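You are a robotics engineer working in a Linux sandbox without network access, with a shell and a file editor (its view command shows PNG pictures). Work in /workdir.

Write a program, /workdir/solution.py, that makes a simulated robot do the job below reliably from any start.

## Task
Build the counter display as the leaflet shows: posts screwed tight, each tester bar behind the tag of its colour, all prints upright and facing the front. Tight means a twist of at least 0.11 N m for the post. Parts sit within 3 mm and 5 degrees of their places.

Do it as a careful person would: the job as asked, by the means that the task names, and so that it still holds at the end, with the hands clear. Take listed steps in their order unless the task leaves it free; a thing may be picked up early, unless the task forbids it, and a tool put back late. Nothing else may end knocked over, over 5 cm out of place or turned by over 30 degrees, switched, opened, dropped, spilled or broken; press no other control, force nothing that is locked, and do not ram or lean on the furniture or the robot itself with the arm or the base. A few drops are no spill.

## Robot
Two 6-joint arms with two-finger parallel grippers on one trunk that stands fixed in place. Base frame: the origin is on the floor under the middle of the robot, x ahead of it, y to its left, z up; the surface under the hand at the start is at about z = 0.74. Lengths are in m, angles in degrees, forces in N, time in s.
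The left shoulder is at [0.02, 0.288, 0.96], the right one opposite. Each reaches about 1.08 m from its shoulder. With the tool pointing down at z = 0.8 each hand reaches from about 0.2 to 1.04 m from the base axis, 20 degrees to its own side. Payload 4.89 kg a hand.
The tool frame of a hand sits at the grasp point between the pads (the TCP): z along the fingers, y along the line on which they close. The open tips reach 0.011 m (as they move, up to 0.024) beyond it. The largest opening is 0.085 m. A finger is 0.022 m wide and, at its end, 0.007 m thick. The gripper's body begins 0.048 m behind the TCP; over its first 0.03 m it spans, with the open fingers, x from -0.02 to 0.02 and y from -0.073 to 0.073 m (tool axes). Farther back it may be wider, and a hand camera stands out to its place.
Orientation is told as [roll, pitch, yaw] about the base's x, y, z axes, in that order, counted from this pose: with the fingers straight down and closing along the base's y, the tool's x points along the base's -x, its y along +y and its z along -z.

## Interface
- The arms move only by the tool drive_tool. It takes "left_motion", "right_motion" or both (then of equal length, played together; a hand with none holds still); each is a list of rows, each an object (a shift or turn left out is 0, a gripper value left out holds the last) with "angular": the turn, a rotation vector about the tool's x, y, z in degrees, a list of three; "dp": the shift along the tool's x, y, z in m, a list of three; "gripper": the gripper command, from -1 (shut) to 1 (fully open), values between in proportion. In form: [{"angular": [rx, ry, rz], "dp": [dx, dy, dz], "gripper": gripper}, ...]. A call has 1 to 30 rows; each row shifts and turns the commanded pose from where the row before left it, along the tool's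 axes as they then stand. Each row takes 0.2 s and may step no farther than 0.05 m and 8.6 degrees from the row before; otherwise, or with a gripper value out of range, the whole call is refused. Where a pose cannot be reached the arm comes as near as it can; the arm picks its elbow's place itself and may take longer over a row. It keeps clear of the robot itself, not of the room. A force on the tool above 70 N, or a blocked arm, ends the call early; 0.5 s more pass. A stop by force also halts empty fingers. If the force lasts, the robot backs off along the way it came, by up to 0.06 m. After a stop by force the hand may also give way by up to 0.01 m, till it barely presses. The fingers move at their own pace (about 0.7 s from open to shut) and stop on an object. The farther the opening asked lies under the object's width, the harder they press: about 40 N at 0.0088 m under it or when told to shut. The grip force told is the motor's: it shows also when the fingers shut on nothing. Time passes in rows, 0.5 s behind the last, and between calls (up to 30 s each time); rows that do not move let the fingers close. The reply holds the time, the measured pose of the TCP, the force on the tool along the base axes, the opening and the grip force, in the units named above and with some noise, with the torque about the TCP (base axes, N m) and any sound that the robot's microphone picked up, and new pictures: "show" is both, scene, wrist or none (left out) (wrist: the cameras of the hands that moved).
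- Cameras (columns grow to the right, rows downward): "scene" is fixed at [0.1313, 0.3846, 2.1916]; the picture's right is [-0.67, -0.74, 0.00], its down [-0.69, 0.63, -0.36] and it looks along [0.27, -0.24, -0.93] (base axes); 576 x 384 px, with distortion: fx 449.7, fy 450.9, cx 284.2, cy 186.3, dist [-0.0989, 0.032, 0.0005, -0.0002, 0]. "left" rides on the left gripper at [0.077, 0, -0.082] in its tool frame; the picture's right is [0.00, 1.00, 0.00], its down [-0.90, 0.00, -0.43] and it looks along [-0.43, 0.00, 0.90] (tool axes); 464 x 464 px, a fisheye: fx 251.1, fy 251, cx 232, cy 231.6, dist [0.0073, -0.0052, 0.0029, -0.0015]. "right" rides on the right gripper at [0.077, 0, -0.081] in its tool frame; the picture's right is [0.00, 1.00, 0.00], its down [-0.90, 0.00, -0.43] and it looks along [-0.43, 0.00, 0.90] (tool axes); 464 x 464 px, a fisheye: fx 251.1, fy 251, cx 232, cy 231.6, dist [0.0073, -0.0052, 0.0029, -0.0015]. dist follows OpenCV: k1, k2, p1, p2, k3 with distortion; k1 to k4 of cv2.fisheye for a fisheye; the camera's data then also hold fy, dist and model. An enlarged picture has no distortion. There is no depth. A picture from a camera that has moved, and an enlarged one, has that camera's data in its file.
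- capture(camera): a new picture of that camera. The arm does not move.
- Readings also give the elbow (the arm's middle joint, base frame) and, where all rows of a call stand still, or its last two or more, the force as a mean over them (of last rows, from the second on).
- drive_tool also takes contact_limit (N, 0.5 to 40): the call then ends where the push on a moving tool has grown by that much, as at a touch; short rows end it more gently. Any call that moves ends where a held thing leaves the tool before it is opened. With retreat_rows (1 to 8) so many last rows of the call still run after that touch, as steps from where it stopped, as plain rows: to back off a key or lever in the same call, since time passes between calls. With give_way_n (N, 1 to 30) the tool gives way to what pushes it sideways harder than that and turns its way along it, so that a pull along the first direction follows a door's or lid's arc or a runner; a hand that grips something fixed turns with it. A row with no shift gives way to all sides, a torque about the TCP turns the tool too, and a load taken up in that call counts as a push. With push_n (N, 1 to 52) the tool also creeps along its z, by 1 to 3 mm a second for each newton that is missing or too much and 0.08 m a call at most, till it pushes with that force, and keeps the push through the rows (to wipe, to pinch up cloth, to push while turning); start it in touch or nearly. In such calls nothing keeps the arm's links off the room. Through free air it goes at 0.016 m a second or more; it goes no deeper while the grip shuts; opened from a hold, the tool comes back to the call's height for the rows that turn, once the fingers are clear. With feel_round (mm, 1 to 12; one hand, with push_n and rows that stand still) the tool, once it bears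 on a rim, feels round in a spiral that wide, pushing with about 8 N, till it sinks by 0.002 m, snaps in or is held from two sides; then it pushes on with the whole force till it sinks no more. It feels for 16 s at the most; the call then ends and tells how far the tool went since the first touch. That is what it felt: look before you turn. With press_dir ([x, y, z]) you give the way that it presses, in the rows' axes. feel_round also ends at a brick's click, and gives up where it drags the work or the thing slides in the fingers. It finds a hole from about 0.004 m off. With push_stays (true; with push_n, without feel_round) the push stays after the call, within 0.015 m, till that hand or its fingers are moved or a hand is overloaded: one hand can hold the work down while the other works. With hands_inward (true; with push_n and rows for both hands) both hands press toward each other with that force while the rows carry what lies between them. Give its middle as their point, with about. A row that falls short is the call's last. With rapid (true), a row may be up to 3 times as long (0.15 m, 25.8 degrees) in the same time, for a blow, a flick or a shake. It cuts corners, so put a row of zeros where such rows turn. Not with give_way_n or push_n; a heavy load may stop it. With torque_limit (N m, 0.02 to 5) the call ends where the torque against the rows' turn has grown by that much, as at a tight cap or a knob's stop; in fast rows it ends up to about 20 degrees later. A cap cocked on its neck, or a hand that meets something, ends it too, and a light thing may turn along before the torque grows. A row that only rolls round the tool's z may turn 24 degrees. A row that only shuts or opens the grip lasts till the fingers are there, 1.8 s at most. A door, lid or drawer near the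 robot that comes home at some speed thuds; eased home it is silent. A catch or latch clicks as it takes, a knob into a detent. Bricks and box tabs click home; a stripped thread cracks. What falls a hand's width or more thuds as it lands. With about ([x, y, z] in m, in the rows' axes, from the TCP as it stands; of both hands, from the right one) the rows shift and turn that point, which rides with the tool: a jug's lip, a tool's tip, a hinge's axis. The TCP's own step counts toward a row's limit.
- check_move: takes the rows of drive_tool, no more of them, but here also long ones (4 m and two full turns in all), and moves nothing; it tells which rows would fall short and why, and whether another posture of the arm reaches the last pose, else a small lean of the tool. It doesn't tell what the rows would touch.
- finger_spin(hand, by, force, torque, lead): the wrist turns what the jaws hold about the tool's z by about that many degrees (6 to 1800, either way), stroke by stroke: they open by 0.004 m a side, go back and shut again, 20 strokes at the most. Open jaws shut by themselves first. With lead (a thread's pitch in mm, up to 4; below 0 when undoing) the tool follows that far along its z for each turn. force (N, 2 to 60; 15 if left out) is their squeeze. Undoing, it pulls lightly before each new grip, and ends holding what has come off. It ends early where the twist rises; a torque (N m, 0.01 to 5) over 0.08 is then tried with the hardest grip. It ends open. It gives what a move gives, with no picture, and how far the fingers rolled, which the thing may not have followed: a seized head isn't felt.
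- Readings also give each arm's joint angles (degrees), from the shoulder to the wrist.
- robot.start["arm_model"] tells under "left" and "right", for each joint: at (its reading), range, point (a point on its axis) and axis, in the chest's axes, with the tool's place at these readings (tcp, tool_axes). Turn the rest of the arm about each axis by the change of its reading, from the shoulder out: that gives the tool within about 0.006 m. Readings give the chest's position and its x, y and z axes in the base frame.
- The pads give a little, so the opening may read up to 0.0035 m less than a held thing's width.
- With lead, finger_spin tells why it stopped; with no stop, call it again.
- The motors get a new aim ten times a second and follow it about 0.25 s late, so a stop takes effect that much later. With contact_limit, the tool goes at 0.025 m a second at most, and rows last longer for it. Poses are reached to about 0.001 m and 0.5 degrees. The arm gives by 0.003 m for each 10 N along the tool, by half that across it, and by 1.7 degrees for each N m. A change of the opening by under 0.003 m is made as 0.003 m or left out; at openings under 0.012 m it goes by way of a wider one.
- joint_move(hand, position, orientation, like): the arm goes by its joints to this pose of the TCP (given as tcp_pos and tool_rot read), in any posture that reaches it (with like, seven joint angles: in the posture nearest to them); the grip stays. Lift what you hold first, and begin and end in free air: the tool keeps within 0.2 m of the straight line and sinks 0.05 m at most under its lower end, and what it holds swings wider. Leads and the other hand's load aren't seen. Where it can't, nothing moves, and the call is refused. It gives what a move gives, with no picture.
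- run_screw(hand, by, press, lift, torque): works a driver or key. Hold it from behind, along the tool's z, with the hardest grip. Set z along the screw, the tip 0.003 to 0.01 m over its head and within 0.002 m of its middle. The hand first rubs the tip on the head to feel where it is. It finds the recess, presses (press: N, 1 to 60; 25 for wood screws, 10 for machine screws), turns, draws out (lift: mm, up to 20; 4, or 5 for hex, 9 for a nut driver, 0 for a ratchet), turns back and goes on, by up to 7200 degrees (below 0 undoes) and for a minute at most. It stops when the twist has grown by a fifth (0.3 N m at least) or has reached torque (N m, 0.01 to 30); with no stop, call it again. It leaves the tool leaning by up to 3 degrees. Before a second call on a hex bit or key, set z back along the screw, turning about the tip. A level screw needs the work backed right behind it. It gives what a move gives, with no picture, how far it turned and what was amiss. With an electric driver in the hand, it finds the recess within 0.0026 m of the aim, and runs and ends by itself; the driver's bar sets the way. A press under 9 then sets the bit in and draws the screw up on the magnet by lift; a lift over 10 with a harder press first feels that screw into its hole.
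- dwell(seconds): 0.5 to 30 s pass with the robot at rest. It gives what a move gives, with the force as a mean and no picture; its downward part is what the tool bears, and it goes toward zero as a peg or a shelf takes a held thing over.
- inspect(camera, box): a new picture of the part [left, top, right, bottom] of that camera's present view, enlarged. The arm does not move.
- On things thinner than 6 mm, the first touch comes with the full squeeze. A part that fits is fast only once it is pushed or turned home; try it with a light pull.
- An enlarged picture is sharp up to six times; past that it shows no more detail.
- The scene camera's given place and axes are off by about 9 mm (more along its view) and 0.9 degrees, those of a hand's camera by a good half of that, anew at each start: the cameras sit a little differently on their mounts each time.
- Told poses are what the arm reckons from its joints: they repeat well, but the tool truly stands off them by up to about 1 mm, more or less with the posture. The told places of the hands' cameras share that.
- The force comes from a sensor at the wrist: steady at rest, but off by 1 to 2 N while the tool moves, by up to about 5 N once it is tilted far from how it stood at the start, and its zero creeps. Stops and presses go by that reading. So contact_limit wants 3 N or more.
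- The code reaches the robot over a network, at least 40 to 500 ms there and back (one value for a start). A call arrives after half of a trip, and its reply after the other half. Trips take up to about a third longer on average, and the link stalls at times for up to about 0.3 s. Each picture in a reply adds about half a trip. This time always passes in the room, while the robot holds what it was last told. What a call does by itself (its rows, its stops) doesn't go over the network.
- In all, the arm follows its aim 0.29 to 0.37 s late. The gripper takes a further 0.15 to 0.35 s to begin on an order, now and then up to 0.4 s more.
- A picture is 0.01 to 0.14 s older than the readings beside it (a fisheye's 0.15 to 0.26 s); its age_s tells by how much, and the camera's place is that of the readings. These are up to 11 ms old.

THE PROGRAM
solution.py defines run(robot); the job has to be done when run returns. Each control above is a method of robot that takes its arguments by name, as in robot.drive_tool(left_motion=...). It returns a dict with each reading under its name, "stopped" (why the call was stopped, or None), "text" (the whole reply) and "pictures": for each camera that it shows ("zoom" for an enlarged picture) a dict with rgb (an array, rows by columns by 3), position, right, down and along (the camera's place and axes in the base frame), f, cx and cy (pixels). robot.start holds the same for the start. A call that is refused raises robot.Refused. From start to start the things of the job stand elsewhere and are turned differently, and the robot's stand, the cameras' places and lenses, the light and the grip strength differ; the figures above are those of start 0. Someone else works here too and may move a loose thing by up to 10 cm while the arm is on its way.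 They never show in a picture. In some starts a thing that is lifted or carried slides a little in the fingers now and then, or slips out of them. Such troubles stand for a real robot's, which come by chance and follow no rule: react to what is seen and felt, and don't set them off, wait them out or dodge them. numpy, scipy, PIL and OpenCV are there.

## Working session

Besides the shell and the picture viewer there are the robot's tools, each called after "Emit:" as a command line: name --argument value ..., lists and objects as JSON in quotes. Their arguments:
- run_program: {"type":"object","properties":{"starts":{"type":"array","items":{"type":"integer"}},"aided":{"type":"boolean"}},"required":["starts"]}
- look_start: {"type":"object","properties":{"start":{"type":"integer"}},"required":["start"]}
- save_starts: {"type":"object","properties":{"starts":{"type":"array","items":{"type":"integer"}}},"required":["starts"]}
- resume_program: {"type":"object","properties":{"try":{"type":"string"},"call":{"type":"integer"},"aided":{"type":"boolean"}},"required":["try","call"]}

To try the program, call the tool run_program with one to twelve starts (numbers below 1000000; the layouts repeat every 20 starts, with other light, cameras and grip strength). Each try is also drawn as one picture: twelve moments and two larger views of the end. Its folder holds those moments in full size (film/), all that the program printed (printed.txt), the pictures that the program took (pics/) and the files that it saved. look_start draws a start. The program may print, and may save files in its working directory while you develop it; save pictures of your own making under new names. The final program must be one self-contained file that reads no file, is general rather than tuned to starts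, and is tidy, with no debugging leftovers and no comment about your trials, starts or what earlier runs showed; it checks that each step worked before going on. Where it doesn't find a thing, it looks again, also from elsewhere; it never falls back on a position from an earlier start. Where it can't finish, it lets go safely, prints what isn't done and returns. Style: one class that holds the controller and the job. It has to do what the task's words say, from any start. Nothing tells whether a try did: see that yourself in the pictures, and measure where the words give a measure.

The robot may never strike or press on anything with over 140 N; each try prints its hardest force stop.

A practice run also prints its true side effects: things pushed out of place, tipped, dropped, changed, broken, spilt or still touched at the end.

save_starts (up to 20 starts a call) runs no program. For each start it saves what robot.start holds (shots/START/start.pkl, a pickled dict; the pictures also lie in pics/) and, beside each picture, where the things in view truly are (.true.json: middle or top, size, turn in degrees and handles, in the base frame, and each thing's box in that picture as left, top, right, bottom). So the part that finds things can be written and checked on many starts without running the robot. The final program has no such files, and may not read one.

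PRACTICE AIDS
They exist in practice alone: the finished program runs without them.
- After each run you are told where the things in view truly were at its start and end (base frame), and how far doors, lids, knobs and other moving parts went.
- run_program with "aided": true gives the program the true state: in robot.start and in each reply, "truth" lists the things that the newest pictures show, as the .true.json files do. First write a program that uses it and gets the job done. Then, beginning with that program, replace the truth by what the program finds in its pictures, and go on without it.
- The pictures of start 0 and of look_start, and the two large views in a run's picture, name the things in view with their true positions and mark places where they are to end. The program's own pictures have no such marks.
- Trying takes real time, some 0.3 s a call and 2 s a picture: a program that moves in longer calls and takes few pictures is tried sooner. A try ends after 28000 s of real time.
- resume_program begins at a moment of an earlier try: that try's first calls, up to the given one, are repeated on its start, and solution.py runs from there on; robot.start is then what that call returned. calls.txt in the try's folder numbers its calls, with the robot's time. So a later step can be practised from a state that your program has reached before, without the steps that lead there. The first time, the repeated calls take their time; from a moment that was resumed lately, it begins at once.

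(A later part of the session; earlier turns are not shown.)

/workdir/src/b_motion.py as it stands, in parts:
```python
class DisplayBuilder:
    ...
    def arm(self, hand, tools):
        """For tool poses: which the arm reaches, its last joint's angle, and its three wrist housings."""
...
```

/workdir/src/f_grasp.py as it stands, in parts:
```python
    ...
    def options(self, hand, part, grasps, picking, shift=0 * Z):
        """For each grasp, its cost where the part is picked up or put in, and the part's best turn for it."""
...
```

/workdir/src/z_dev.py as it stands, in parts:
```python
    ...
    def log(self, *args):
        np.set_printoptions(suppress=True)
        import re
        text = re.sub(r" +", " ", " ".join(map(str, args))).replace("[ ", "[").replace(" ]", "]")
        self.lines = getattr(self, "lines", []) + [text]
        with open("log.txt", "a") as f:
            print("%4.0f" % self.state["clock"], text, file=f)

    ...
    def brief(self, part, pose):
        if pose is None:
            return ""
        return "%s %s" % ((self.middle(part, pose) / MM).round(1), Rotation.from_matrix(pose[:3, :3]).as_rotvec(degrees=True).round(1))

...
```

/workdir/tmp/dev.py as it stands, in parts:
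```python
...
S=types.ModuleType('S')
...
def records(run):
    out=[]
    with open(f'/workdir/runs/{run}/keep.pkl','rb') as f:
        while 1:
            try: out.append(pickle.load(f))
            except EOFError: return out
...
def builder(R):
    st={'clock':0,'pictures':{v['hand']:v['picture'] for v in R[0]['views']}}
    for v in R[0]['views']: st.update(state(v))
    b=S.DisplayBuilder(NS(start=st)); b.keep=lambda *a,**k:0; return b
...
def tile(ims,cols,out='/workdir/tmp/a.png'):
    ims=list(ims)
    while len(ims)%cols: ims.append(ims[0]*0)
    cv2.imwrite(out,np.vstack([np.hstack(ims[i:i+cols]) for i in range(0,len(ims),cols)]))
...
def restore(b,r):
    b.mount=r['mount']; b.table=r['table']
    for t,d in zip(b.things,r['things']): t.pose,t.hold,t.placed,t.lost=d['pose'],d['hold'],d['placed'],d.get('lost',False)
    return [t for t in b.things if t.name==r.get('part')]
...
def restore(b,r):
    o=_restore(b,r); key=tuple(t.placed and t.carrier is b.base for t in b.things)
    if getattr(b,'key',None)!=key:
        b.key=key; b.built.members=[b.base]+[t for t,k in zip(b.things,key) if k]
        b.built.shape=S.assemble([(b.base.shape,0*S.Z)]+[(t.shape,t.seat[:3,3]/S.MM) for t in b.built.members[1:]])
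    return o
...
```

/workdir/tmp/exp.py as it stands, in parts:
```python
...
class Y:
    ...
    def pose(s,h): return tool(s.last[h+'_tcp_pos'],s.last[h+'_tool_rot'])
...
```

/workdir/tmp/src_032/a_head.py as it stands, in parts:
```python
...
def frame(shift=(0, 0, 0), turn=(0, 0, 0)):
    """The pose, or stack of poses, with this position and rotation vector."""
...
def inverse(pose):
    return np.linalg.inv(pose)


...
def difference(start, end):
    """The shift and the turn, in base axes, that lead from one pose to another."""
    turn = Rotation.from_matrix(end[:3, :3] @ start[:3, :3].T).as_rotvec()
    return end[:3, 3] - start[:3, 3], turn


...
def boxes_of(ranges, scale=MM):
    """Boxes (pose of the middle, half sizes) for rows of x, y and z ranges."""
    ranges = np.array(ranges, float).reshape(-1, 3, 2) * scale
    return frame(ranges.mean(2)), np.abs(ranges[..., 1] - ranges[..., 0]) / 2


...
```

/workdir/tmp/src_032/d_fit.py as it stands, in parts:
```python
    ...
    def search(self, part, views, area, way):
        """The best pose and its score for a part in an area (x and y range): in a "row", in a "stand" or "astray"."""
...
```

```bash
cd /workdir; cat > tmp/sec.py <<'E'
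import sys,re
d,a,b=sys.argv[1],float(sys.argv[2]),float(sys.argv[3]); skip=sys.argv[4] if len(sys.argv)>4 else 'follow base|print|unmoved'
for l in open('/workdir/runs/%s/log.txt'%d):
    if a<=float(l.split()[0])<=b and not re.search(skip,l): print(re.sub(r' +',' ',l.strip())[:150])
E
python tmp/sec.py 034_start198 505 900; echo; python tmp/sec.py 034_start200 1548 1800 | head -24; echo; python tmp/sec.py 034_start209 367 800
```

```text
505 seated cheek 0.53 0.28 [-0.8 -0. 10.1] [1. -0.3 -0.2] | err [2.5 0.7 2.5] y-90.0 t0
505 == post
522 plan post right cost 0.4 width 0.022 along [-0.26 0. -0.97] [4. 0. 178.]
533 follow post 0.56 [0.6 0.6 0.7] [0. -0.2 0.] | err [2. 1.7 1.2] y90.0 t0
539 shut right 0.022 24.3 [-0.9, 0.1, 0.6]
545 DROP post [622.9 -203.4 974.1] [-1. -0.6 -127.1]
548 TROUBLE dropped on purpose
590 trace post 0.52 3158 [734.9 -205.9 789.7] [-61.8 103.1 -39.7] | err [0.9 1.1 1.7] y93.0 t116
590 plan post right cost 5.1 width 0.022 along [1. 0. 0.] [-16. 0. 162.]
612 follow post 0.56 [1.2 -1.3 0.7] [-0. -0.5 0.] | err [2. -0.2 2.5] y93.0 t116
618 shut right 0.022 25.0 [0.0, 1.1, 0.3]
630 hold post 0.58 [2.5 -1.6 2.6] [-0.3 0.5 0.] | err [2.4 0.5 3.3] y51.0 t1
656 search base stand 0.64 [643.7 79.2 754.5] [-0.1 -0.2 0.2]
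678 hold post 0.57 [0.2 -0.3 0.6] [-0.1 0.2 -0.] | err [2.7 0.5 3.9] y51.0 t0
681 hold post 0.56 [-0.2 0.2 -0.1] [-0.1 -0. 0.] | err [2.7 0.4 3.4] y51.0 t1
687 peck [0. 0.] [-0.2 -0.1 13.1] [-1.0, -0.6, 1.5]
692 hold post 0.57 [-0.2 -0.2 3.8] [-0.1 -1.3 0.1] | err [2.3 0.7 1.3] y51.0 t1
717 search base stand 0.63 [643.2 79.6 755.1] [0.1 -0. 0.2]
740 hold post 0.57 [0.7 0.1 0.6] [0. 0.1 0.] | err [2.5 -0.2 2.] y51.0 t1
747 peck [0. 0.] [0.6 -0.1 10.9] [-1.1, -0.1, 2.6]
750 peck [-0.4 0.] [-0.1 0.2 11.] [-0.9, -0.5, 2.8]
753 peck [-0.4 -0.6] [-0.7 -0.9 10.8] [-1.0, -0.2, 2.7]
756 peck [-0.6 0.6] [-0.7 1.2 11.1] [-1.2, -0.7, 2.6]
761 hold post 0.57 [-0.2 -0.2 3.2] [0. -0.4 0.2] | err [2.8 0.5 1.1] y51.0 t1
786 search base stand 0.63 [643.6 79.1 754.7] [-0.1 -0.1 0.3]
808 hold post 0.56 [0.5 -0.1 0.4] [-0. -0.4 -0.3] | err [3.1 0.4 1.4] y49.0 t1
815 peck [0. 0.] [-0.9 -0.1 11.2] [-0.7, -0.1, 2.4]
817 TROUBLE the post doesn't go into its seat
818 hold post 0.54 [0. 0.1 3.9] [0. -0.3 -0.1] | err [3.1 0.3 0.9] y49.0 t1
842 search base stand 0.63 [643.5 79.6 754.7] [0. -0.2 0.2]
864 hold post 0.58 [0.3 0.2 0.7] [-0. 0.4 0.] | err [2.9 0.3 2.1] y49.0 t1
867 hold post 0.58 [-0.2 -0. 0.4] [0.1 0.5 0.] | err [2.9 0.7 2.5] y48.0 t1
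874 peck [0. 0.] [-0.9 0.1 11.3] [-1.3, -0.3, 3.0]
879 hold post 0.60 [0.4 -0.2 0.6] [-0. -2.3 0.2] | err [2.7 0.6 -1.1] y49.0 t1

1548 seated shelf 0.61 0.40 [-0.5 -0.6 0.4] [0.5 -0.3 -180.] | err [1. 0.2 0.9] y-90.0 t0
1548 == shelf
1568 plan shelf left cost 0.6 width 0.056 along [0. -0. -1.] [0. 0. 23.]
1579 follow shelf 0.71 [0.6 0.3 1.] [-0.9 -0.1 -0.] | err [0.4 -1. 0.9] y-176.0 t0
1585 shut left 0.0561 36.7 [0.5, -1.4, 1.4]
1594 DROP shelf [459.8 247.9 861.8] [0.2 -0.1 -42.3]
1596 TROUBLE dropped on purpose
1609 !cramped left
1612 !cramped left
1615 TROUBLE no free way for the left hand
1628 !cramped left
1631 !cramped left
1634 TROUBLE no free way for the left hand
1646 !cramped left
1649 !cramped left
1652 TROUBLE no free way for the left hand
1665 !cramped left
1668 !cramped left
1671 TROUBLE no free way for the left hand
1684 !cramped left
1687 !cramped left
1690 TROUBLE no free way for the left hand
1702 !cramped left
1706 !cramped left

367 seated cheek 0.40 0.22 [0.1 -0.5 12.] [-0.5 -0.2 -0.2] | err [0.6 0.2 0.9] y-90.0 t0
367 == cheek
390 plan cheek left cost 0.0 width 0.01 along [0. 0. -1.] [22. 0. 88.]
401 follow cheek 0.12 [-0.2 0.5 -0.4] [0. -0. 0.2] | err [14.7 -7.2 -0.4] y-92.0 t9
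440 search cheek stand 0.39 [514.7 241.8 799.9] [-0.2 0. 1.1]
457 closer cheek 0.40 [515.8 246.2 800.6] [-0.2 -0. 4.8]
457 search cheek astray 0.39 [514.8 242. 799.8] [-0.1 -0. 1.3]
481 plan cheek left cost 0.3 width 0.01 along [0.26 0. -0.97] [18. 0. 88.]
493 follow cheek 0.39 [-0.6 -0.2 1.] [-0. 0. -0.] | err [0.2 3. 0.6] y-92.0 t9
499 shut left 0.0104 28.6 [1.2, -1.5, 2.8]
510 DROP cheek [570.6 -155.3 857.7] [0. 0.2 0.1]
512 TROUBLE dropped on purpose
562 trace cheek 0.50 5236 [572.1 -156.4 797.1] [0.4 0.2 0.2] | err [1.1 -0.4 0.1] y-90.0 t0
562 plan cheek right cost 0.0 width 0.01 along [0. 0. -1.] [22. 0. 88.]
582 follow cheek 0.57 [-0.5 0.6 1.7] [-0.1 -0.2 0.2] | err [0.6 0.2 1.8] y-90.0 t0
588 shut right 0.0101 28.8 [1.0, -0.7, -0.4]
590 TROUBLE the cheek has left the fingers
636 trace cheek 0.25 3604 [529.1 248.3 751.7] [66.1 -64.3 -63.9] | err [-41.9 132.3 -45.3] y-90.0 t0
667 trace cheek 0.17 9024 [519.6 242.3 773.1] [85.1 2.6 0.7] | err [-51.4 126.3 -23.9] y-90.0 t0
699 trace cheek 0.22 538 [531.5 253.9 753.6] [-71.1 67.3 -67.7] | err [-39.5 137.9 -43.4] y-90.0 t0
699 plan cheek left cost 13.1 width 0.028 along [-0.26 -0.97 0.] [-6. 22. 14.]
719 follow cheek 0.24 [1.7 -1.8 -0.1] [-1.4 -0.4 -1.1] | err [-40.2 130.5 -45.4] y-90.0 t0
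724 !advance stopped in row 15 (left hand): the force on the tool changed by as much as was asked; the commanded pose now lies on the row's line, as f
725 !advance stopped in row 2 (left hand): the force on the tool changed by as much as was asked; the commanded pose now lies on the row's line, as fa
727 TROUBLE the left hand met something on its way to the cheek
766 trace cheek 0.16 9601 [550.2 257.6 756.5] [66.4 -69.6 -61.5] | err [-20.8 141.6 -40.5] y-90.0 t0
```

```bash
cd /workdir; python tmp/sec.py 034_start198 3268 3875 'follow base|print|unmoved|peck|shut'| head -30; echo; python tmp/sec.py 034_start198 4271 4500 | head -12; echo;  python tmp/sec.py 034_start200 960 1300 'follow base|print|unmoved|peck|shut' | head -24; echo; python tmp/sec.py 034_start203 2490 2744 'follow base|print|peck|shut'
```

```text
3268 follow shelf 0.64 [-0.1 -0.2 -0.3] [-0. -0. -0.] | err [0.7 -0.9 0.5] y-90.0 t0
3268 seated mint bar 0.53 0.40 [1. -0.1 12.6] [-0.8 -1.5 -0.5] | err [0.5 0.1 1.] y-90.0 t90
3268 == rose bar
3290 plan rose bar left cost 0.5 width 0.021 along [0. -0. -1.] [0. 0. 72.]
3306 follow rose bar 0.60 [0.4 -1.3 -1.9] [-0.6 0.2 -0.] | err [0.4 -0.2 0.5] y-90.0 t90
3318 DROP rose bar [647.4 -131.5 931.4] [-0.6 0.2 0.4]
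3322 TROUBLE dropped on purpose
3369 trace rose bar 0.63 5751 [631.5 -124.7 793.8] [-4.6 -27.6 1.1] | err [0.5 1.3 2.8] y-90.0 t118
3369 plan rose bar left cost 11.5 ASIDE width 0.021 along [0. -0. -1.] [0. 32. 47.]
3392 follow rose bar 0.71 [0.3 -3.1 -2.6] [-0.4 -0.2 0.1] | err [0.8 -1.8 0.3] y-90.0 t118
3401 hold rose bar 0.38 [0.6 -0. 0.] [0.3 -0.2 0.] | err [1.2 -1.5 0.5] y-90.0 t118
3414 !stop left stopped in row 23 (left hand): the held thing left the tool; [-0. 0.096 -0.088] [-0.043 0.08 0.852] [0.6063, 0.335, 0.9079] [-4.3, 2.5
3414 TROUBLE the rose bar has left the fingers
3474 trace rose bar 0.09 2027 [630.8 287.4 834.2] [4.4 67.8 139.3] | err [-0.2 -63.6 64.2] y131.0 t180
3514 trace rose bar 0.07 228 [642.6 -192.7 762.6] [130. -3.5 122.7] | err [37.6 -21.7 -17.4] y-89.0 t90
3550 search rose bar row 0.10 [468.2 -169.5 781.7] [0.2 -0.3 169.9]
3550 search rose bar stand 0.21 [628.8 363.3 778.2] [0. -0. -126.6]
3569 closer rose bar 0.28 [615.7 350.8 780.2] [-0.1 0. -138.]
3569 search rose bar astray 0.59 [633.1 352.3 769.4] [-103.4 -38.8 -103.4]
3589 closer rose bar 0.43 [635. 350.9 764.2] [-102.4 -40. -102.3]
3610 search rose bar row 0.12 [403.8 -175. 781.6] [0.2 0. -0.2]
3610 search rose bar stand 0.22 [642.4 359.2 775.7] [0. -0. 40.9]
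3629 closer rose bar 0.27 [629.8 359.3 778.2] [0.3 -0.2 41.2]
3629 search rose bar astray 0.54 [631.4 351.6 770.4] [-103.9 -38.2 -103.9]
3646 closer rose bar 0.47 [632.3 352.7 764.1] [-104.5 -37.9 -103.9]
3666 plan rose bar left cost 10.8 width 0.061 along [-1. 0. 0.] [17. 28. 30.]
3673 follow rose bar 0.29 [0.4 -0.2 0.] [0.1 0.1 0.4] | err [1.7 1.5 -5.9] y131.0 t180
3682 hold rose bar 0.24 [-0.8 -0.1 -5.] [-0.6 -0.6 0.5] | err [0.3 -0.2 -11.8] y130.0 t180
3696 hold rose bar 0.33 [1.2 -0.9 -7.9] [-0.7 -1.2 1.7] | err [-0.8 -9.4 -14.] y-28.0 t127
3714 !advance stopped in row 15 (right hand): the force on the tool changed by as much as was asked; the commanded pose now lies on the row's line, as

4271 follow shelf 0.61 [-0.4 0. -0.5] [-0.1 0.1 -0.2] | err [0.1 -0.4 0.4] y-90.0 t0
4271 seated oat bar 0.47 0.26 [2.3 0.4 11.5] [-0. 1.3 -0.] | err [0.7 -1.3 1.2] y-90.0 t90
4271 == header
4293 plan header left cost 1.3 width 0.006 along [0. -0.5 -0.87] [0. 8. 84.]
4311 follow header 0.57 [-1.7 -0.8 -3.4] [-0.4 -0.1 -0.2] | err [0.9 -0.2 -0.7] y-9.0 t2
4315 !advance None [0.1 0.3 -7.2] [2.5 7. 2.8] [-1.4, -0.4, 0.7]
4317 !advance None [-1.2 -1. -6.1] [0.7 5.5 -6.7] [-1.0, -0.6, 0.9]
4319 !stop left [0.001 -0. 0.012] [-0.003 -0.012 0.001] [0.7916, -0.1511, 0.8798] [-0.6, -26.9, -8.4]
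4319 TROUBLE the left hand met something on its way to the header
4359 search header astray 0.43 [832.4 -156.8 791.3] [-2.2 2. -98.7]
4376 closer header 0.41 [832. -156.8 793.2] [2. 1.8 81.3]
4395 search header astray 0.46 [832.3 -156.9 791.2] [-2.1 1.9 -98.8]

963 TROUBLE dropped on purpose
1003 trace post 0.57 6873 [461.3 -305.1 785.8] [31. -70.1 -27.2] | err [0.3 -0.1 0.8] y-83.0 t75
1003 plan post left cost 2.7 width 0.022 along [-0.71 0. -0.71] [11. 0. 173.]
1033 follow post 0.57 [-1.2 -0.7 -0.2] [0. 0.3 0.] | err [-0.9 -0.8 0.6] y-83.0 t75
1034 !stop left [0.034 0.008 -0.061] [0.003 0.003 0.] [0.3609, -0.3251, 0.8758] [11.0, -30.0, -0.2]
1034 !advance None [34.2 8.5 -61.3] [2.9 3.5 0.2] [0.9, -3.3, 1.6]
1036 !stop left [0.034 0.008 -0.061] [0.003 0.003 0.] [0.3609, -0.3251, 0.8758] [11.0, -30.0, -0.2]
1036 !advance None [34.2 8.5 -61.3] [2.9 3.5 0.2] [1.0, -3.3, 1.4]
1037 TROUBLE the left hand met something on its way to the post
1086 trace post 0.52 6881 [461.2 -304.9 786.9] [35.8 -68. -34.] | err [0.2 0.1 1.9] y-83.0 t75
1086 plan post left cost 2.8 width 0.022 along [0.71 0. -0.71] [-11. 0. 173.]
1113 follow post 0.56 [-1.2 -0.9 -1.5] [1.1 0.3 -0.2] | err [-0.9 -0.8 0.4] y-83.0 t75
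1115 !stop left [0.028 0.017 -0.051] [0.012 -0.004 -0.002] [0.3669, -0.335, 0.865] [20.0, -27.8, -6.8]
1115 !advance None [28.5 16.6 -51.] [12. -3.6 -1.8] [0.9, -3.1, 1.5]
1116 !stop left [0.029 0.017 -0.051] [0.012 -0.004 -0.002] [0.3668, -0.335, 0.8651] [20.0, -27.8, -6.8]
1116 !advance None [28.6 16.6 -51.1] [12. -3.6 -1.8] [1.1, -3.3, 1.6]
1118 TROUBLE the left hand met something on its way to the post
1118 !cramped left
1121 !cramped left
1124 TROUBLE no free way for the left hand
1124 !cramped left
1127 !cramped left
1130 !swerve left 0.015
1179 trace post 0.47 6932 [461.2 -305.3 787.4] [-77.5 -48.8 108.4] | err [0.2 -0.3 2.4] y-83.0 t75

2508 plan charcoal bar right cost 0.1 width 0.021 along [0. -0. -1.] [0. 0. 68.]
2515 follow charcoal bar 0.12 [0. 0.1 -0.] [-0. 0. 0.1] | err [5.6 -0.3 1.5] y-90.0 t105
2538 unmoved 333 0.02
2553 search charcoal bar stand 0.31 [543.5 -275.4 780.3] [0.2 -0.2 -179.5]
2567 closer charcoal bar 0.29 [544.2 -274.8 780.8] [-0.1 0.1 179.8]
2567 search charcoal bar astray 0.35 [542.6 -272.7 775.4] [-0.2 0.3 179.8]
2585 closer charcoal bar 0.29 [545. -274.4 781.5] [-0.3 0.1 179.4]
2605 search charcoal bar stand 0.33 [542.7 -276.2 780.6] [-0. 0. 2.6]
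2619 closer charcoal bar 0.31 [544.1 -274.2 778.1] [-0. -0. 179.3]
2619 search charcoal bar astray 0.33 [542.6 -276.4 781.] [0.1 -0.2 -177.3]
2619 TROUBLE nowhere
2647 unmoved 333 0.01
2662 search charcoal bar stand 0.35 [543.5 -274.8 780.2] [0.3 -0.3 -179.5]
2676 closer charcoal bar 0.29 [544.2 -274.7 780.3] [-0. 0. -0.]
2676 search charcoal bar astray 0.37 [543.1 -272.3 777.3] [0. -0. -0.5]
2699 search charcoal bar stand 0.25 [543.3 -276.1 781.2] [0. -0. -179.4]
2715 closer charcoal bar 0.30 [545.7 -275.4 779.6] [0.1 -0. -179.7]
2715 search charcoal bar astray 0.30 [540.4 -298.2 766.6] [-125.2 -4. -125.2]
2735 closer charcoal bar 0.28 [552.2 -271. 771.1] [0.1 -0. -0.9]
2735 TROUBLE nowhere
2735 GIVEN UP charcoal bar
2744 == oat bar
```

```bash
cd /workdir; P='follow base|follow shelf|print|unmoved|peck|shut|hold|search|closer'; python tmp/sec.py 034_start206 900 1215 "$P" | head -14; echo; python tmp/sec.py 034_start206 1490 2340 "$P" | head -42; echo; python tmp/sec.py 034_start206 2660 3223 "$P" | head -36
```

```text
914 follow post 0.54 [-0.7 0.8 0.8] [0.1 -0. -0.] | err [-0.2 2.2 1.3] y154.0 t90
990 seated post 0.62 0.30 [-0.2 0.2 7.2] [0. 0.3 0.] | err [0.9 0.1 -0.6] y-14.0 t0
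1003 follow post 0.62 [-0. 1.7 -0.7] [-0.2 0.2 0.6] | err [0.8 1.6 0.6] y-14.0 t0
1073 spin 1030.0 None [0.6739 -0.0314 0.9391]
1119 spin 406.0 the twist at the wrist rose to the torque asked for [0.6738 -0.0312 0.9395]
1130 seated post 0.00 0.52 [-1.2 0.7 4.1] [-0. -0.1 0.] | err [2.6 0.9 -3.4] y-8.0 t0
1135 seated post 0.61 0.60 [-0.4 0.5 3.8] [-0.1 0.1 -1.3] | err [0.4 0.5 0.2] y-8.0 t0
1139 seated post 0.56 0.56 [-1.1 -0.6 3.6] [0.5 -0.8 0.4] | err [1.2 1. -0.1] y-8.0 t0
1139 TROUBLE the post isn't down and tight
1146 follow post 0.60 [0.6 0.8 -2.5] [-0.1 0.1 0.] | err [0.7 1.8 1.5] y-8.0 t0
1164 spin 0.0 the twist at the wrist rose to the torque asked for [0.6747 -0.0298 0.938]
1173 seated post 0.00 0.49 [-0.5 0.7 2.6] [-0.1 0.9 -0.1] | err [1.7 1.4 -2.8] y-10.0 t0
1178 seated post 0.63 0.56 [-2.3 -1.6 5.6] [-0. -0.6 -0.8] | err [-0.7 3.7 -0.2] y-10.0 t0
1182 seated post 0.53 0.40 [-0.1 0.3 3.6] [0.2 0.4 0.] | err [-0.3 1.8 -0.5] y-10.0 t0

1497 plan mint tag right cost 0.1 width 0.006 along [0. -0. -1.] [0. 0. 39.]
1506 follow mint tag 0.74 [-0.8 -0.2 0.9] [0.1 -0. 0.4] | err [-0.8 1.1 2.7] y-91.0 t0
1520 DROP mint tag [559.2 -51.9 915.2] [-0. 0.1 -0.]
1523 TROUBLE dropped on purpose
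1553 trace mint tag 0.08 10377 [346.8 80. 996.7] [13.2 34.3 -3.5] | err [-124.2 144. 253.7] y-98.0 t90
1583 trace mint tag 0.71 739 [470.6 -62.4 745.] [-6.5 -90.6 -5.5] | err [-0.4 1.6 2.] y-98.0 t90
1583 plan mint tag left cost 12.4 width 0.046 along [-0.97 0. 0.26] [21. 0. 16.]
1608 follow mint tag 0.79 [0.9 -0.8 -1.4] [0.5 0.2 -0.7] | err [0.4 0.8 0.6] y-98.0 t90
1612 !advance stopped in row 15 (left hand): the force on the tool changed by as much as was asked; the commanded pose now lies on the row's line, as 
1614 !advance stopped in row 2 (left hand): the force on the tool changed by as much as was asked; the commanded pose now lies on the row's line, as f
1616 TROUBLE the left hand met something on its way to the mint tag
1650 trace mint tag 0.08 11651 [335.9 -222.8 1005.2] [-33.9 -103.4 -49.9] | err [-109.1 45.2 242.2] y-91.0 t0
1683 trace mint tag 0.67 747 [470.7 -62.3 745.] [-6.9 -92.5 -5.] | err [-0.3 1.7 2.] y-98.0 t90
1683 plan mint tag left cost 12.2 width 0.046 along [-0.97 0. 0.26] [20. 0. 17.]
1709 follow mint tag 0.77 [0.8 -0.9 -1.7] [1.4 1.7 -0.9] | err [0.5 0.8 0.3] y-98.0 t90
1713 !advance stopped in row 15 (left hand): the force on the tool changed by as much as was asked; the commanded pose now lies on the row's line, as 
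1715 !advance stopped in row 2 (left hand): the force on the tool changed by as much as was asked; the commanded pose now lies on the row's line, as f
1717 TROUBLE the left hand met something on its way to the mint tag
1751 trace mint tag 0.09 11276 [339.6 90.8 991.6] [5.6 -148.4 -25.2] | err [-131.4 154.8 248.6] y-98.0 t90
1782 trace mint tag 0.57 722 [470.6 -62.5 744.7] [-6.2 -89.9 -5.3] | err [-0.4 1.5 1.7] y-98.0 t90
1782 plan mint tag left cost 15.3 width 0.05161879502661797 along [-0.97 -0.18 0.18] [20. 4. 10.]
1805 follow mint tag 0.83 [0.4 -0.4 -0.1] [-1.3 -0.2 -1.] | err [0.1 1.1 1.6] y-98.0 t90
1817 TROUBLE the jaws didn't close on the mint tag
1851 trace mint tag 0.10 12714 [342.4 84.5 989.2] [-28.1 -115.3 -96.6] | err [-127.6 159.5 246.2] y-91.0 t90
1861 trace mint tag 0.62 2804 [468.8 -74.5 739.9] [-1.3 -90.6 0.2] | err [-1.2 0.5 -3.1] y-91.0 t90
1861 DRAG mint tag right [-32. 32. 0.] [0. 0. -1.]
1910 TROUBLE no hand could take the mint tag where it lay
1939 trace mint tag 0.10 13614 [366.4 90.1 1010.7] [34.9 -135.1 32.5] | err [-72.6 133.1 267.7] y-91.0 t90
1950 trace mint tag 0.59 827 [437.4 -42.1 739.4] [1.3 -95.9 -3.6] | err [-1.6 0.9 -3.6] y-91.0 t90
1950 TROUBLE no hand can get at the mint tag
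1950 GIVEN UP mint tag
1950 == rose tag
1996 plan rose tag right cost 0.1 width 0.006 along [0. -0. -1.] [0. 0. 39.]
2004 follow rose tag 0.73 [0.7 -2.8 0.6] [0.2 0.1 0.2] | err [-0.5 2.2 2.1] y-90.0 t0
2014 !stop right stopped in row 5 (right hand): the held thing left the tool; [0.003 0.088 -0.] [0. -0.001 0.001] [0.5021, -0.2642, 0.8819] [0.1, 0.2,
2014 TROUBLE the rose tag has left the fingers
2038 trace rose tag 0.07 6339 [237.8 -254.4 807.1] [5.3 -91.7 24.] | err [-208.2 17.6 44.1] y-90.0 t0
2068 trace rose tag 0.54 108 [501.8 -270.7 765.1] [-2.5 -81.1 -3.7] | err [-0.2 1.3 3.1] y-95.0 t90
2068 plan rose tag right cost 11.4 width 0.046 along [0.97 0. -0.26] [-20. 0. 17.]
2087 follow rose tag 0.57 [1.1 0.2 -1.4] [-0. -1.3 -0.3] | err [0.9 1.5 1.7] y-95.0 t90
2254 TROUBLE the rose tag doesn't go into its seat
2340 seated rose tag 0.52 0.42 [1.1 -0.2 10.7] [1. 5.2 1.1] | err [-1.2 1.1 1.8] y-92.0 t0

2674 plan mint bar left cost 9.0 ASIDE width 0.021 along [0. -0. -1.] [0. 0. 68.]
2682 follow mint bar 0.39 [0.3 -0.2 0.3] [-0. 0.1 0.4] | err [-0.1 4.7 3.4] y-90.0 t90
2709 TROUBLE the mint bar can't be passed to the right hand
2709 plan mint bar left cost 9.1 ASIDE width 0.021 along [0. 0.26 -0.97] [0. -4. 68.]
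2715 follow mint bar 0.70 [1.3 2.5 -6.2] [-0.3 -0.2 -0.3] | err [0.3 0.2 1.9] y90.0 t90
2733 TROUBLE the mint bar can't be passed to the right hand
2733 plan mint bar left cost 9.3 ASIDE width 0.021 along [0. -0.26 -0.97] [0. 4. 68.]
2744 follow mint bar 0.63 [-0.4 -0.5 -0.4] [0.4 -0.1 0.1] | err [0.3 0. 0.8] y90.0 t90
2762 TROUBLE the mint bar can't be passed to the right hand
2762 plan mint bar left cost 9.3 ASIDE width 0.021 along [0. -0. -1.] [0. 0. 68.]
2768 follow mint bar 0.63 [-0.1 0.4 -1.1] [0.5 1.3 -0.4] | err [-0.6 0.4 0.8] y90.0 t90
2786 TROUBLE the mint bar can't be passed to the right hand
2786 plan mint bar left cost 9.3 ASIDE width 0.021 along [0. -0. -1.] [0. 0. 68.]
2799 follow mint bar 0.61 [-0.1 1.6 -0.2] [-0.2 -0.3 0.] | err [0.4 0.8 1.1] y90.0 t90
2825 TROUBLE the mint bar can't be passed to the right hand
2825 GIVEN UP mint bar
2831 == rose bar
2848 plan rose bar right cost 0.7 width 0.021 along [0. -0. -1.] [0. 0. 72.]
2854 follow rose bar 0.45 [-0.1 -1.5 -0.8] [-0.3 -0.2 0.9] | err [-0.4 2.6 1.3] y-89.0 t90
2863 !stop right stopped in row 5 (right hand): the held thing left the tool; [-0. 0.001 0.012] [0. 0.001 -0.003] [0.6137, -0.1697, 0.8407] [-0.2, 0.6
2863 TROUBLE the rose bar has left the fingers
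2884 plan rose bar left cost 0.7 width 0.021 along [0. -0. -1.] [0. 0. 72.]
2900 follow rose bar 0.49 [0.7 -3.7 -1.2] [-0. -0. 0.9] | err [0.4 0.4 0.9] y-89.0 t90
2912 DROP rose bar [613.3 -170.9 930.3] [-0.2 0.1 0.7]
2914 TROUBLE dropped on purpose
2962 trace rose bar 0.56 6130 [652.5 -162.3 773.1] [-1.8 102.4 -9.8] | err [-0.5 0.7 2.1] y-94.0 t17
2962 plan rose bar right cost 11.4 width 0.061 along [0.97 -0.26 0.] [-17. -24. 30.]
2985 follow rose bar 0.43 [0.3 0.1 1.3] [-0.8 -0.2 -0.1] | err [-0.3 0.8 3.3] y-94.0 t17
3061 push [-0.5 -0.4 5.6] [0.6, -1.4, 2.1]
3073 seated rose bar 0.27 0.49 [-0.8 2. 5.7] [6.2 0. 0.3] | err [0.5 -1.2 -5.3] y-92.0 t90
3078 seated rose bar 0.63 0.60 [-0.6 1. 6.7] [4.3 -0.1 -1.3] | err [0.5 -1.2 -5.3] y-92.0 t90
3083 seated rose bar 0.18 0.32 [-0.1 -4.5 3.9] [8.8 0.7 0.7] | err [-0.2 -11.4 -5.4] y-92.0 t90
3083 TROUBLE the rose bar doesn't sit in its place
3083 plan rose bar left cost 0.8 width 0.021 along [0. -0. -1.] [0. 0. 75.]
3092 follow rose bar 0.52 [-0.2 1.9 0.5] [-0.2 0.3 0.8] | err [-0.4 1.7 1.9] y-92.0 t90
3111 push [-0.2 -1.5 4.9] [0.0, -1.0, 1.8]
```

```bash
cd /workdir/tmp; cat > t78.py <<'E'
from dev import *
R=records('034_start206'); b=builder(R)
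r=[r for r in R if r['name']=='approach' and r.get('part')=='mint bar'][0]; p=restore(b,r)[0]
o=b.base.pose; b.wall=o[1,3]+.62; ko=S.boxes_of(S.KEEP_OUT); b.room[1:]=[(S.frame(o[:3,3])@ko[0],ko[1])]
print(r['clock'],b.table,b.brief(b.base,o))
for t in b.things[1:]:
    d=S.inverse(t.carrier.pose@t.seat)@t.pose
    if t.placed: 
        w=S.inverse(o@(t.carrier.seat if t.carrier is not b.base else np.eye(4))@t.seat)@t.pose
        print(t.name,(w[:3,3]*1e3).round(1),np.degrees(S.difference(np.eye(4),w)[1]).round(1))
    else: print(t.name,t.lost,b.brief(t,t.pose))
for h in S.SIDE: print(h,b.options(h,p,b.grasps['bar'],False)[0].min())
E
python t78.py; cd ..;  P='follow base|follow shelf|print|unmoved|peck|shut|hold|search|closer'; python tmp/sec.py 034_start206 3230 5083 "$P" | head -50;
```

```text
2681.6 0.7408727982829176 [594.9  92.4 756.5] [ 0.1  0.2 -1.9]
cheek [-0.  0.  0.] [-0.  0. -0.]
cheek [-0. -0.  0.] [-0.  0. -0.]
post [-0.  0.  0.] [-0.  0. -0.]
post [-0.  0.  0.] [-0.  0. -0.]
shelf [ 3.4 13.9 -0.4] [ 0.1  0.1 -2.2]
shelf [-1.3  0.5  1.9] [ 0.  -0.1  0.5]
mint tag True [437.4 -42.1 739.4] [  1.3 -95.9  -3.6]
rose tag [ 1.  14.7 -0.4] [ 0.1  0.1 -2.2]
charcoal tag [-1.9  0.3  1.9] [ 0.  -0.1  0.5]
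oat tag [-0.8  0.3  1.8] [ 0.  -0.1  0.5]
mint bar False [ 501.6 -166.1  783.1] [-0.1  0.2 -0.6]
rose bar False [ 613.7 -166.9  782.1] [-0.1  0.1 -0.2]
charcoal bar False [ 557.4 -166.2  783.6] [-0.1  0.1 -0.8]
oat bar False [ 445.7 -165.7  782.3] [-0.   0.3 -0.8]
header False [ 772.9 -174.5  791.2] [ -1.3   3.2 -65.1]
left inf
right inf
3241 plan charcoal bar left cost 0.0 width 0.021 along [0. -0. -1.] [0. 0. 68.]
3259 follow charcoal bar 0.44 [0.5 0. 1.2] [0.1 -0. 0.6] | err [-0.1 4.9 4.7] y-90.0 t90
3270 DROP charcoal bar [567.1 -114.1 935.] [0. 0. -0.1]
3274 TROUBLE dropped on purpose
3322 trace charcoal bar 0.34 5510 [545.7 -100.9 779.9] [-2.7 -18.6 -20.2] | err [-9.3 8.1 -3.1] y-110.0 t144
3322 plan charcoal bar right cost 0.2 width 0.021 along [0. -0. -1.] [0. 0. 68.]
3342 follow charcoal bar 0.36 [-3.6 -4.2 -1.5] [-1. -0.4 -0.7] | err [-12.9 3.9 -4.6] y-110.0 t144
3350 !stop right stopped in row 4 (right hand): the held thing left the tool; [-0. 0. 0.014] [0.003 0.004 0.005] [0.5301, -0.1017, 0.8297] [-19.7, 0.4
3350 TROUBLE the charcoal bar has left the fingers
3372 trace charcoal bar 0.34 19901 [559.1 -122.4 763.8] [-21.2 -109.2 -11.4] | err [-1.9 -0.4 -6.2] y-115.0 t173
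3372 plan charcoal bar right cost 10.9 width 0.061 along [1. 0. 0.] [-14. 28. 30.]
3390 follow charcoal bar 0.33 [4.1 0.2 1.1] [0.7 -0.6 -1.5] | err [2.2 -0.2 -5.1] y-115.0 t173
3401 TROUBLE the jaws didn't close on the charcoal bar
3423 trace charcoal bar 0.36 19206 [552.8 -114.7 767.7] [-20. -69.9 -9.6] | err [-1.2 1.3 -2.3] y-109.0 t163
3423 plan charcoal bar right cost 10.3 width 0.061 along [0.97 0.26 0.] [-10. 25. 30.]
3439 follow charcoal bar 0.30 [1.5 0.9 3.3] [-0.2 -1.2 2.] | err [0.3 2.1 1.] y-109.0 t163
3507 push [0.9 0.2 -0.3] [-2.6, 1.7, 7.7]
3518 seated charcoal bar 0.48 0.27 [-1.5 -2.8 2.6] [5.8 0.1 0.3] | err [-1.7 0.1 0.8] y-92.0 t90
3518 TROUBLE the charcoal bar doesn't sit in its place
3518 plan charcoal bar left cost 11.0 width 0.021 along [0. 0. 1.] [0. -0. -7.]
3527 follow charcoal bar 0.19 [0.5 0.4 -0.5] [0.4 -0.1 0.5] | err [-0.7 0.5 0.6] y-92.0 t90
3587 trace charcoal bar 0.40 2097 [623.6 156.4 870.3] [0.1 -1.2 178.4] | err [-0.4 1.4 0.3] y-92.0 t90
3587 plan charcoal bar right cost 11.0 width 0.021 along [0. 0. 1.] [0. -0. -7.]
3616 follow charcoal bar 0.17 [-1.2 0.7 1.2] [-0.2 0.1 0.4] | err [-1.7 2.1 1.5] y-92.0 t90
3669 trace charcoal bar 0.36 2182 [623.5 156. 870.1] [0.9 0.8 178.5] | err [-0.5 1. 0.1] y-92.0 t90
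3669 plan charcoal bar left cost 11.1 width 0.021 along [0. 0.26 0.97] [0. -4. -7.]
3686 follow charcoal bar 0.17 [0.5 -0.8 0.1] [-0.7 -0.4 -0.1] | err [-0. 0.2 0.2] y-92.0 t90
3747 trace charcoal bar 0.29 2092 [624.1 156.5 870.1] [-1.5 -1.8 178.4] | err [0.1 1.5 0.1] y-92.0 t90
3769 trace charcoal bar 0.26 14439 [433.7 -172. 752.7] [-1.1 -122.5 0.2] | err [-18.3 1. -27.3] y-91.0 t90
3801 trace charcoal bar 0.09 3114 [313.5 237. 892.1] [66.7 -165.2 9.] | err [-162.5 -109. 114.1] y-89.0 t90
3801 plan charcoal bar right cost 11.2 width 0.021 along [0. 0.26 0.97] [0. -4. -7.]
3826 follow charcoal bar 0.12 [-1.1 0.4 -1.8] [0.1 0.4 0.1] | err [-1.1 1.9 -1.7] y-92.0 t90
3879 trace charcoal bar 0.23 2147 [621.8 156.5 870.2] [7.3 -0.5 178.3] | err [-2.2 1.5 0.2] y-92.0 t90
3923 trace charcoal bar 0.17 12164 [551.2 -180.9 753.2] [68.5 -66.9 68.6] | err [99.2 -7.9 -26.8] y-91.0 t90
3940 trace charcoal bar 0.12 3352 [322.8 181.8 879.7] [-5.5 156.9 83.5] | err [-153.2 -164.2 101.7] y-89.0 t90
3940 plan charcoal bar left cost 11.1 width 0.021 along [0. 0. 1.] [0. -32. 14.]
3957 follow charcoal bar 0.18 [0.4 -0.9 -1.2] [-0.3 -0.2 -0.1] | err [-1.8 0.6 -1.] y-92.0 t90
3957 TROUBLE the charcoal bar isn't seen clearly from near by
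4019 trace charcoal bar 0.17 2260 [623.5 156.3 869.8] [0.9 2.2 178.1] | err [-0.5 1.3 -0.2] y-92.0 t90
4036 trace charcoal bar 0.24 14113 [436.8 -172.5 764.] [-2.7 -108.8 6.8] | err [-15.2 0.5 -16.] y-91.0 t90
4070 trace charcoal bar 0.08 3599 [306.1 139.4 912.3] [-38.6 150.5 -66.8] | err [-239.9 110.4 102.3] y-92.0 t90
4070 plan charcoal bar left cost 10.4 width 0.061 along [-0.97 0.26 0.] [10. -31. 30.]
4089 follow charcoal bar 0.12 [-0.2 0.1 -0.8] [0. -0.3 0.7] | err [-15.4 0.6 -16.8] y-91.0 t90
4118 trace charcoal bar 0.25 15183 [435.6 -158.6 746.5] [-0.6 -92.8 -1.1] | err [-16.4 14.4 -33.5] y-91.0 t90
4161 trace charcoal bar 0.15 2583 [668. -336.2 755.2] [78.7 -69.5 62.9] | err [216. -163.2 -24.8] y-91.0 t90
4197 trace charcoal bar 0.08 1177 [280.8 -23.5 815.] [-30.3 94.5 -117.8] | err [-171.2 149.5 35.] y-91.0 t90
4197 TROUBLE no hand can get at the charcoal bar
4197 GIVEN UP charcoal bar
4239 seated shelf 0.65 0.57 [-2.8 0.4 3.9] [2.4 -0.2 1.4] | err [-0.5 0.2 1.2] y-92.0 t0
4252 seated shelf 0.46 0.36 [-0.4 -0.8 2.9] [-1.6 0.2 -0.] | err [-1.2 1.3 1.3] y-92.0 t0
```

```bash
cd /workdir; P='follow base|follow shelf|print|unmoved|peck|shut|hold'; python tmp/sec.py 034_start211 1440 1872 "$P" | head -30; echo; python tmp/sec.py 034_start211 3085 3325 "$P|closer"| head -16; echo;  python tmp/sec.py 034_start206 4300 4800 "$P|closer|seated"| head -14
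```

```text
1453 plan rose tag right cost 0.3 width 0.006 along [0. -0. -1.] [0. 0. 39.]
1459 follow rose tag 0.79 [-0.5 0.3 0.5] [0.2 0.1 0.1] | err [-1. 0.8 2.6] y-87.0 t0
1470 DROP rose tag [554.1 -275.5 855.7] [0.2 0.6 2.7]
1472 TROUBLE dropped on purpose
1514 trace rose tag 0.44 908 [575.3 -279.3 752.3] [42. 82.3 -44.8] | err [0.3 1.7 1.3] y-144.0 t90
1514 DRAG rose tag right [6. -14. 0.] [0. 0.26 -0.97]
1557 TROUBLE no hand could take the rose tag where it lay
1595 trace rose tag 0.49 925 [579.9 -284.2 752.8] [-85.5 48.6 95.6] | err [0.9 0.8 1.8] y-150.0 t90
1595 TROUBLE no hand can get at the rose tag
1663 trace rose tag 0.51 1005 [579.7 -284.3 752.3] [47.4 84.2 -47.2] | err [0.7 0.7 1.3] y-150.0 t90
1663 DRAG rose tag right [25. 0. 0.] [0.18 0.18 -0.97]
1710 TROUBLE no hand could take the rose tag where it lay
1747 trace rose tag 0.50 950 [580.9 -284.5 752.] [47.1 85.1 -45.2] | err [0.9 0.5 1.] y-150.0 t90
1747 DRAG rose tag right [25. 0. 0.] [0.35 0.35 -0.87]
1798 TROUBLE no hand could take the rose tag where it lay
1837 trace rose tag 0.49 814 [583.6 -280.9 752.5] [34.9 84.7 -34.8] | err [-0.4 1.1 1.5] y-135.0 t90
1837 TROUBLE no hand can get at the rose tag
1837 GIVEN UP rose tag
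1872 == charcoal tag

3096 plan oat bar left cost 0.1 width 0.021 along [0. -0. -1.] [0. 0. 68.]
3113 follow oat bar 0.22 [0.4 0.1 -0.4] [0.1 -0.2 0.] | err [5.8 1.5 1.3] y-87.0 t105
3153 search oat bar stand 0.31 [480.1 -226.6 781.1] [-0. 0.1 2.3]
3168 search oat bar astray 0.34 [479.9 -226.5 778.3] [-0. -0. -177.2]
3191 search oat bar stand 0.24 [485.7 -226.9 778.8] [-0. -0. -3.1]
3207 search oat bar astray 0.33 [485.3 -223.9 772.3] [-0. 0. 4.]
3225 TROUBLE nowhere
3259 search oat bar stand 0.24 [480.4 -225.9 781.9] [0. 0. 2.6]
3274 search oat bar astray 0.24 [480.5 -226.4 781.6] [0. 0.3 3.]
3298 search oat bar stand 0.31 [482.2 -226.7 784.] [-0. -0. 3.2]
3315 search oat bar astray 0.31 [482.9 -226.5 786.1] [0. -0. -176.5]
3315 TROUBLE nowhere
3315 GIVEN UP oat bar
3325 == header

4305 plan oat bar left cost 0.0 width 0.021 along [0. -0. -1.] [0. 0. 68.]
4322 follow oat bar 0.44 [6.7 -6.6 -0.8] [0.1 0. -0.1] | err [0.4 0.7 1.5] y-91.0 t90
4322 plan oat bar right cost 0.0 width 0.021 along [0. -0. -1.] [0. 0. 68.]
4337 follow oat bar 0.36 [-1.3 1.7 -1.1] [-0.3 0.3 0.2] | err [-0.9 2.4 0.4] y-91.0 t90
4350 DROP oat bar [539.8 -66.4 917.6] [0.1 0.4 -1.1]
4353 TROUBLE dropped on purpose
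4397 trace oat bar 0.33 4687 [531.5 -162.3 795.6] [-0.6 0.8 3.2] | err [0.5 0.7 3.6] y93.0 t90
4397 plan oat bar left cost 9.2 width 0.021 along [0. 0. 1.] [0. -0. 36.]
4424 follow oat bar 0.17 [0.1 -0.7 -2.2] [0.7 -0.3 -0.5] | err [0.7 -0. 1.4] y93.0 t90
4475 trace oat bar 0.37 4263 [531.3 -161.1 794.5] [0.3 0.4 3.2] | err [0.3 1.9 2.5] y93.0 t90
4475 plan oat bar left cost 9.4 width 0.021 along [0. 0. 1.] [0. -0. 32.]
4496 follow oat bar 0.17 [0.3 -1.8 -0.8] [-0.2 -0. -0.6] | err [0.6 0.1 1.7] y93.0 t90
4548 trace oat bar 0.35 4314 [531.3 -161.1 794.] [-0.6 0.8 -176.6] | err [0.3 1.9 2.] y93.0 t90
4548 plan oat bar right cost 9.4 width 0.021 along [0. 0. 1.] [0. -0. 32.]
```

```bash
cd /workdir/tmp; cat > t79.py <<'E'
from dev import *
run,a,c=sys.argv[1],float(sys.argv[2]),float(sys.argv[3])
R=records(run); ims=[]
for r in R:
    if a<=r['clock']<=c and (len(sys.argv)<5 or r['name'] in sys.argv[4]):
        print(r['name'],r['clock'],len(r['views']))
        for v in r['views']:
            im=v['picture']['rgb'][::-1,::-1,::-1]; im=np.clip(im*(190/np.percentile(im,97)),0,255).astype(np.uint8); ims.append(cv2.resize(im,(400,400)))
tile(ims[:8],4)
E
python t79.py 034_start211 1500 1600 over
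```

```text
over 1513.9 4
over 1594.7 4
```

View /workdir/tmp/a.png

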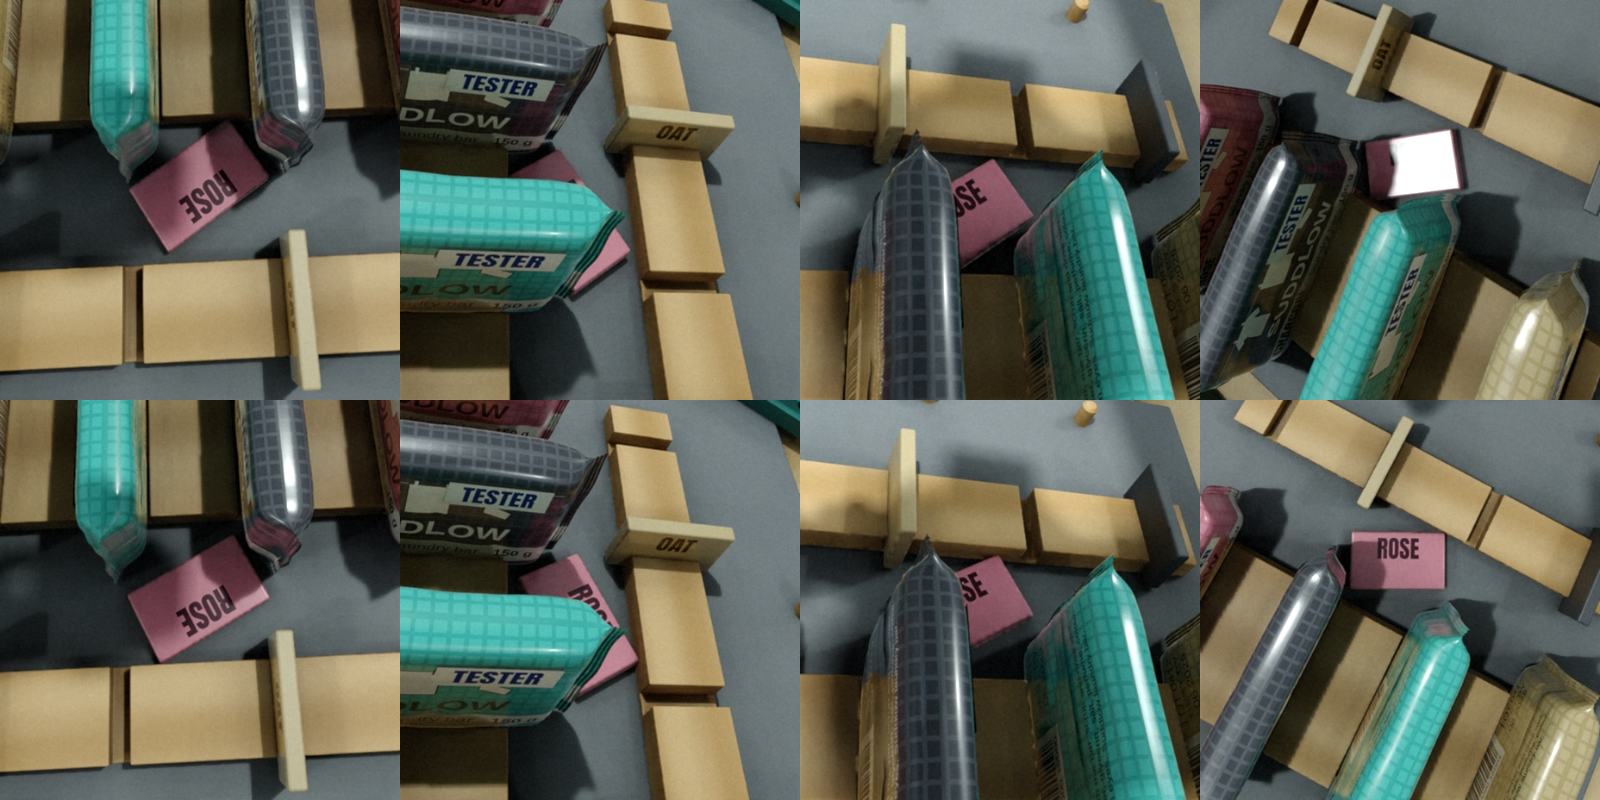

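```bash
cd /workdir; grep -h "shut" runs/03[0-4]*/log.txt | awk '$4<0.005{print $4,$5}' | sort | uniq -c | head; sed -n 312,368p src/a_head.py; cd tmp; cat > t80.py <<'E'
from dev import *
R=records('034_start200'); b=builder(R)
r=[r for r in R if r['name']=='over' and 1550<r['clock']<1575][0]; restore(b,r); b.wall=b.base.pose[1,3]+.62
for v in r['views']: print(b.arm(v['hand'],v['tool'][None]))
E
python t80.py
```

```text
      1 0.0 23.3
      1 0.0 23.6
      1 0.0 26.0
      1 0.0 29.3
    for own, (x, y, low, high, radius, colour) in enumerate(rods, len(blocks)):
        foot, head = np.array([x, y, low], float), np.array([x, y, high], float)
        for out in ring(4):
            line(foot, head, out, np.cross(Z, out), radius, own)
        for out in ring(0 if colour else 12):
            edges.append((head + (radius - 0.9) * out - 0.9 * Z, np.cross(Z, out), Z, out, 0.9, own))
        for out in ring(20 if colour else 0):
            edges += [(end + radius * out, np.cross(Z, out), up, out, 0, own) for end, up in ((foot, -Z), (head, Z))]
            for point in spaced(foot, head)[::3]:
                paint(point + radius * out, out, colour, own)
    for x0, x1, y0, y1, z in pockets:
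        corners = np.array([(x0, y0, z), (x1, y0, z), (x1, y1, z), (x0, y1, z)], float)
        for start, end in zip(corners, np.roll(corners, -1, 0)):
            line(start, end, Z, np.cross(Z, unit(end - start)))
    for sx, sy, sz in itertools.product((1, -1), repeat=3) if pillow else ():
        middle = limits[0].mean(1)
        knots = (np.array(pillow)[:, :3] - middle) * (sx, sy, sz) + middle
        for start, end, (*_, radius) in zip(knots, knots[1:], pillow):
            along = unit(end - start)
            out, up = unit(np.cross(along, Z)) * sx * sy, unit(np.cross(X, along)) * sy * sz
            edges += [(point - radius * (out + up), along, up, out, radius, int(radius < 2))
                      for point in spaced(start, end, 3)]
            if start[1] and sz > 0:
                edges += [(point - 2 * out, Z, before, out, 2, 1)
                          for point in spaced(start * (1, 1, 0) + 6 * Z, start - 6 * Z)[::2]]
            before = out
        fin = middle + sy * limits[1, 1, 1] * Y
        edges += [(fin + (sx + 2) * sz * z * Z, Z, unit(X + 0.1 * sy * Y), unit(0.1 * sy * Y - X), 0, 1) for z in (6, 9)]
    for x, *course in prints:
        corners, legible = np.array([(x, y, z) for y, z in zip(course[::2], course[1::2])]), unit(np.sign(x) * X - 0.4 * Z)
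        for start, end in zip(corners, corners[1:]):
            edges += [(point, unit(end - start), legible, legible, 0, -1) for point in spaced(start, end, 2)]
    for x, y, z, radius in holes:
        edges += [((x, y, z) + radius * out, np.cross(Z, out), Z, -out, 0, -1) for out in ring(8)]

    return packed(edges, skin, limits)


def packed(edges, skin, limits):
    """A shape in metres, its samples shuffled so that any first few stand for the whole."""
    order = np.random.default_rng(0).permutation
    point, along, first, second, radius, owner = map(np.float32, zip(*[edges[i] for i in order(len(edges))]))
    spot, facing, colour = map(np.array, zip(*[skin[i] for i in order(len(skin))[:120]]))
    corners = np.array(list(itertools.chain(*[itertools.product(*limit) for limit in limits]))) * MM
    return Record(point=point * MM, along=along, first=first, second=second, radius=radius * MM, owner=owner,
                  spot=np.float32(spot * MM), facing=np.float32(facing), colour=colour, boxes=boxes_of(limits), corners=corners,
                  middle=(corners.min(0) + corners.max(0)) / 2, size=np.linalg.norm(np.ptp(corners, axis=0)),
                  edges=edges, skin=skin, limits=limits)


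def assemble(pieces):
    """One shape out of several, each with its shift, without the samples that lie under another piece."""
    edges, skin, limits = [], [], []
    for shape, shift in pieces:
        edges += [(point + shift, *rest, own + len(limits) * (own >= 0)) for point, *rest, own in shape.edges]
        skin += [(point + shift, *rest) for point, *rest in shape.skin]
        limits += list(shape.limits + np.array(shift)[:, None])
(array([ True]), array([-0.08]), array([[[0.56, 0.25, 1.4 ],
        [0.47, 0.26, 1.4 ],
        [0.48, 0.39, 1.4 ]]]))
(array([ True]), array([-1.65]), array([[[ 0.56, -0.04,  1.32],
        [ 0.48,  0.01,  1.35],
        [ 0.55,  0.12,  1.35]]]))
(array([False]), array([-1.78]), array([[[0.77, 0.47, 1.32],
        [0.68, 0.44, 1.36],
        [0.64, 0.57, 1.36]]]))
```

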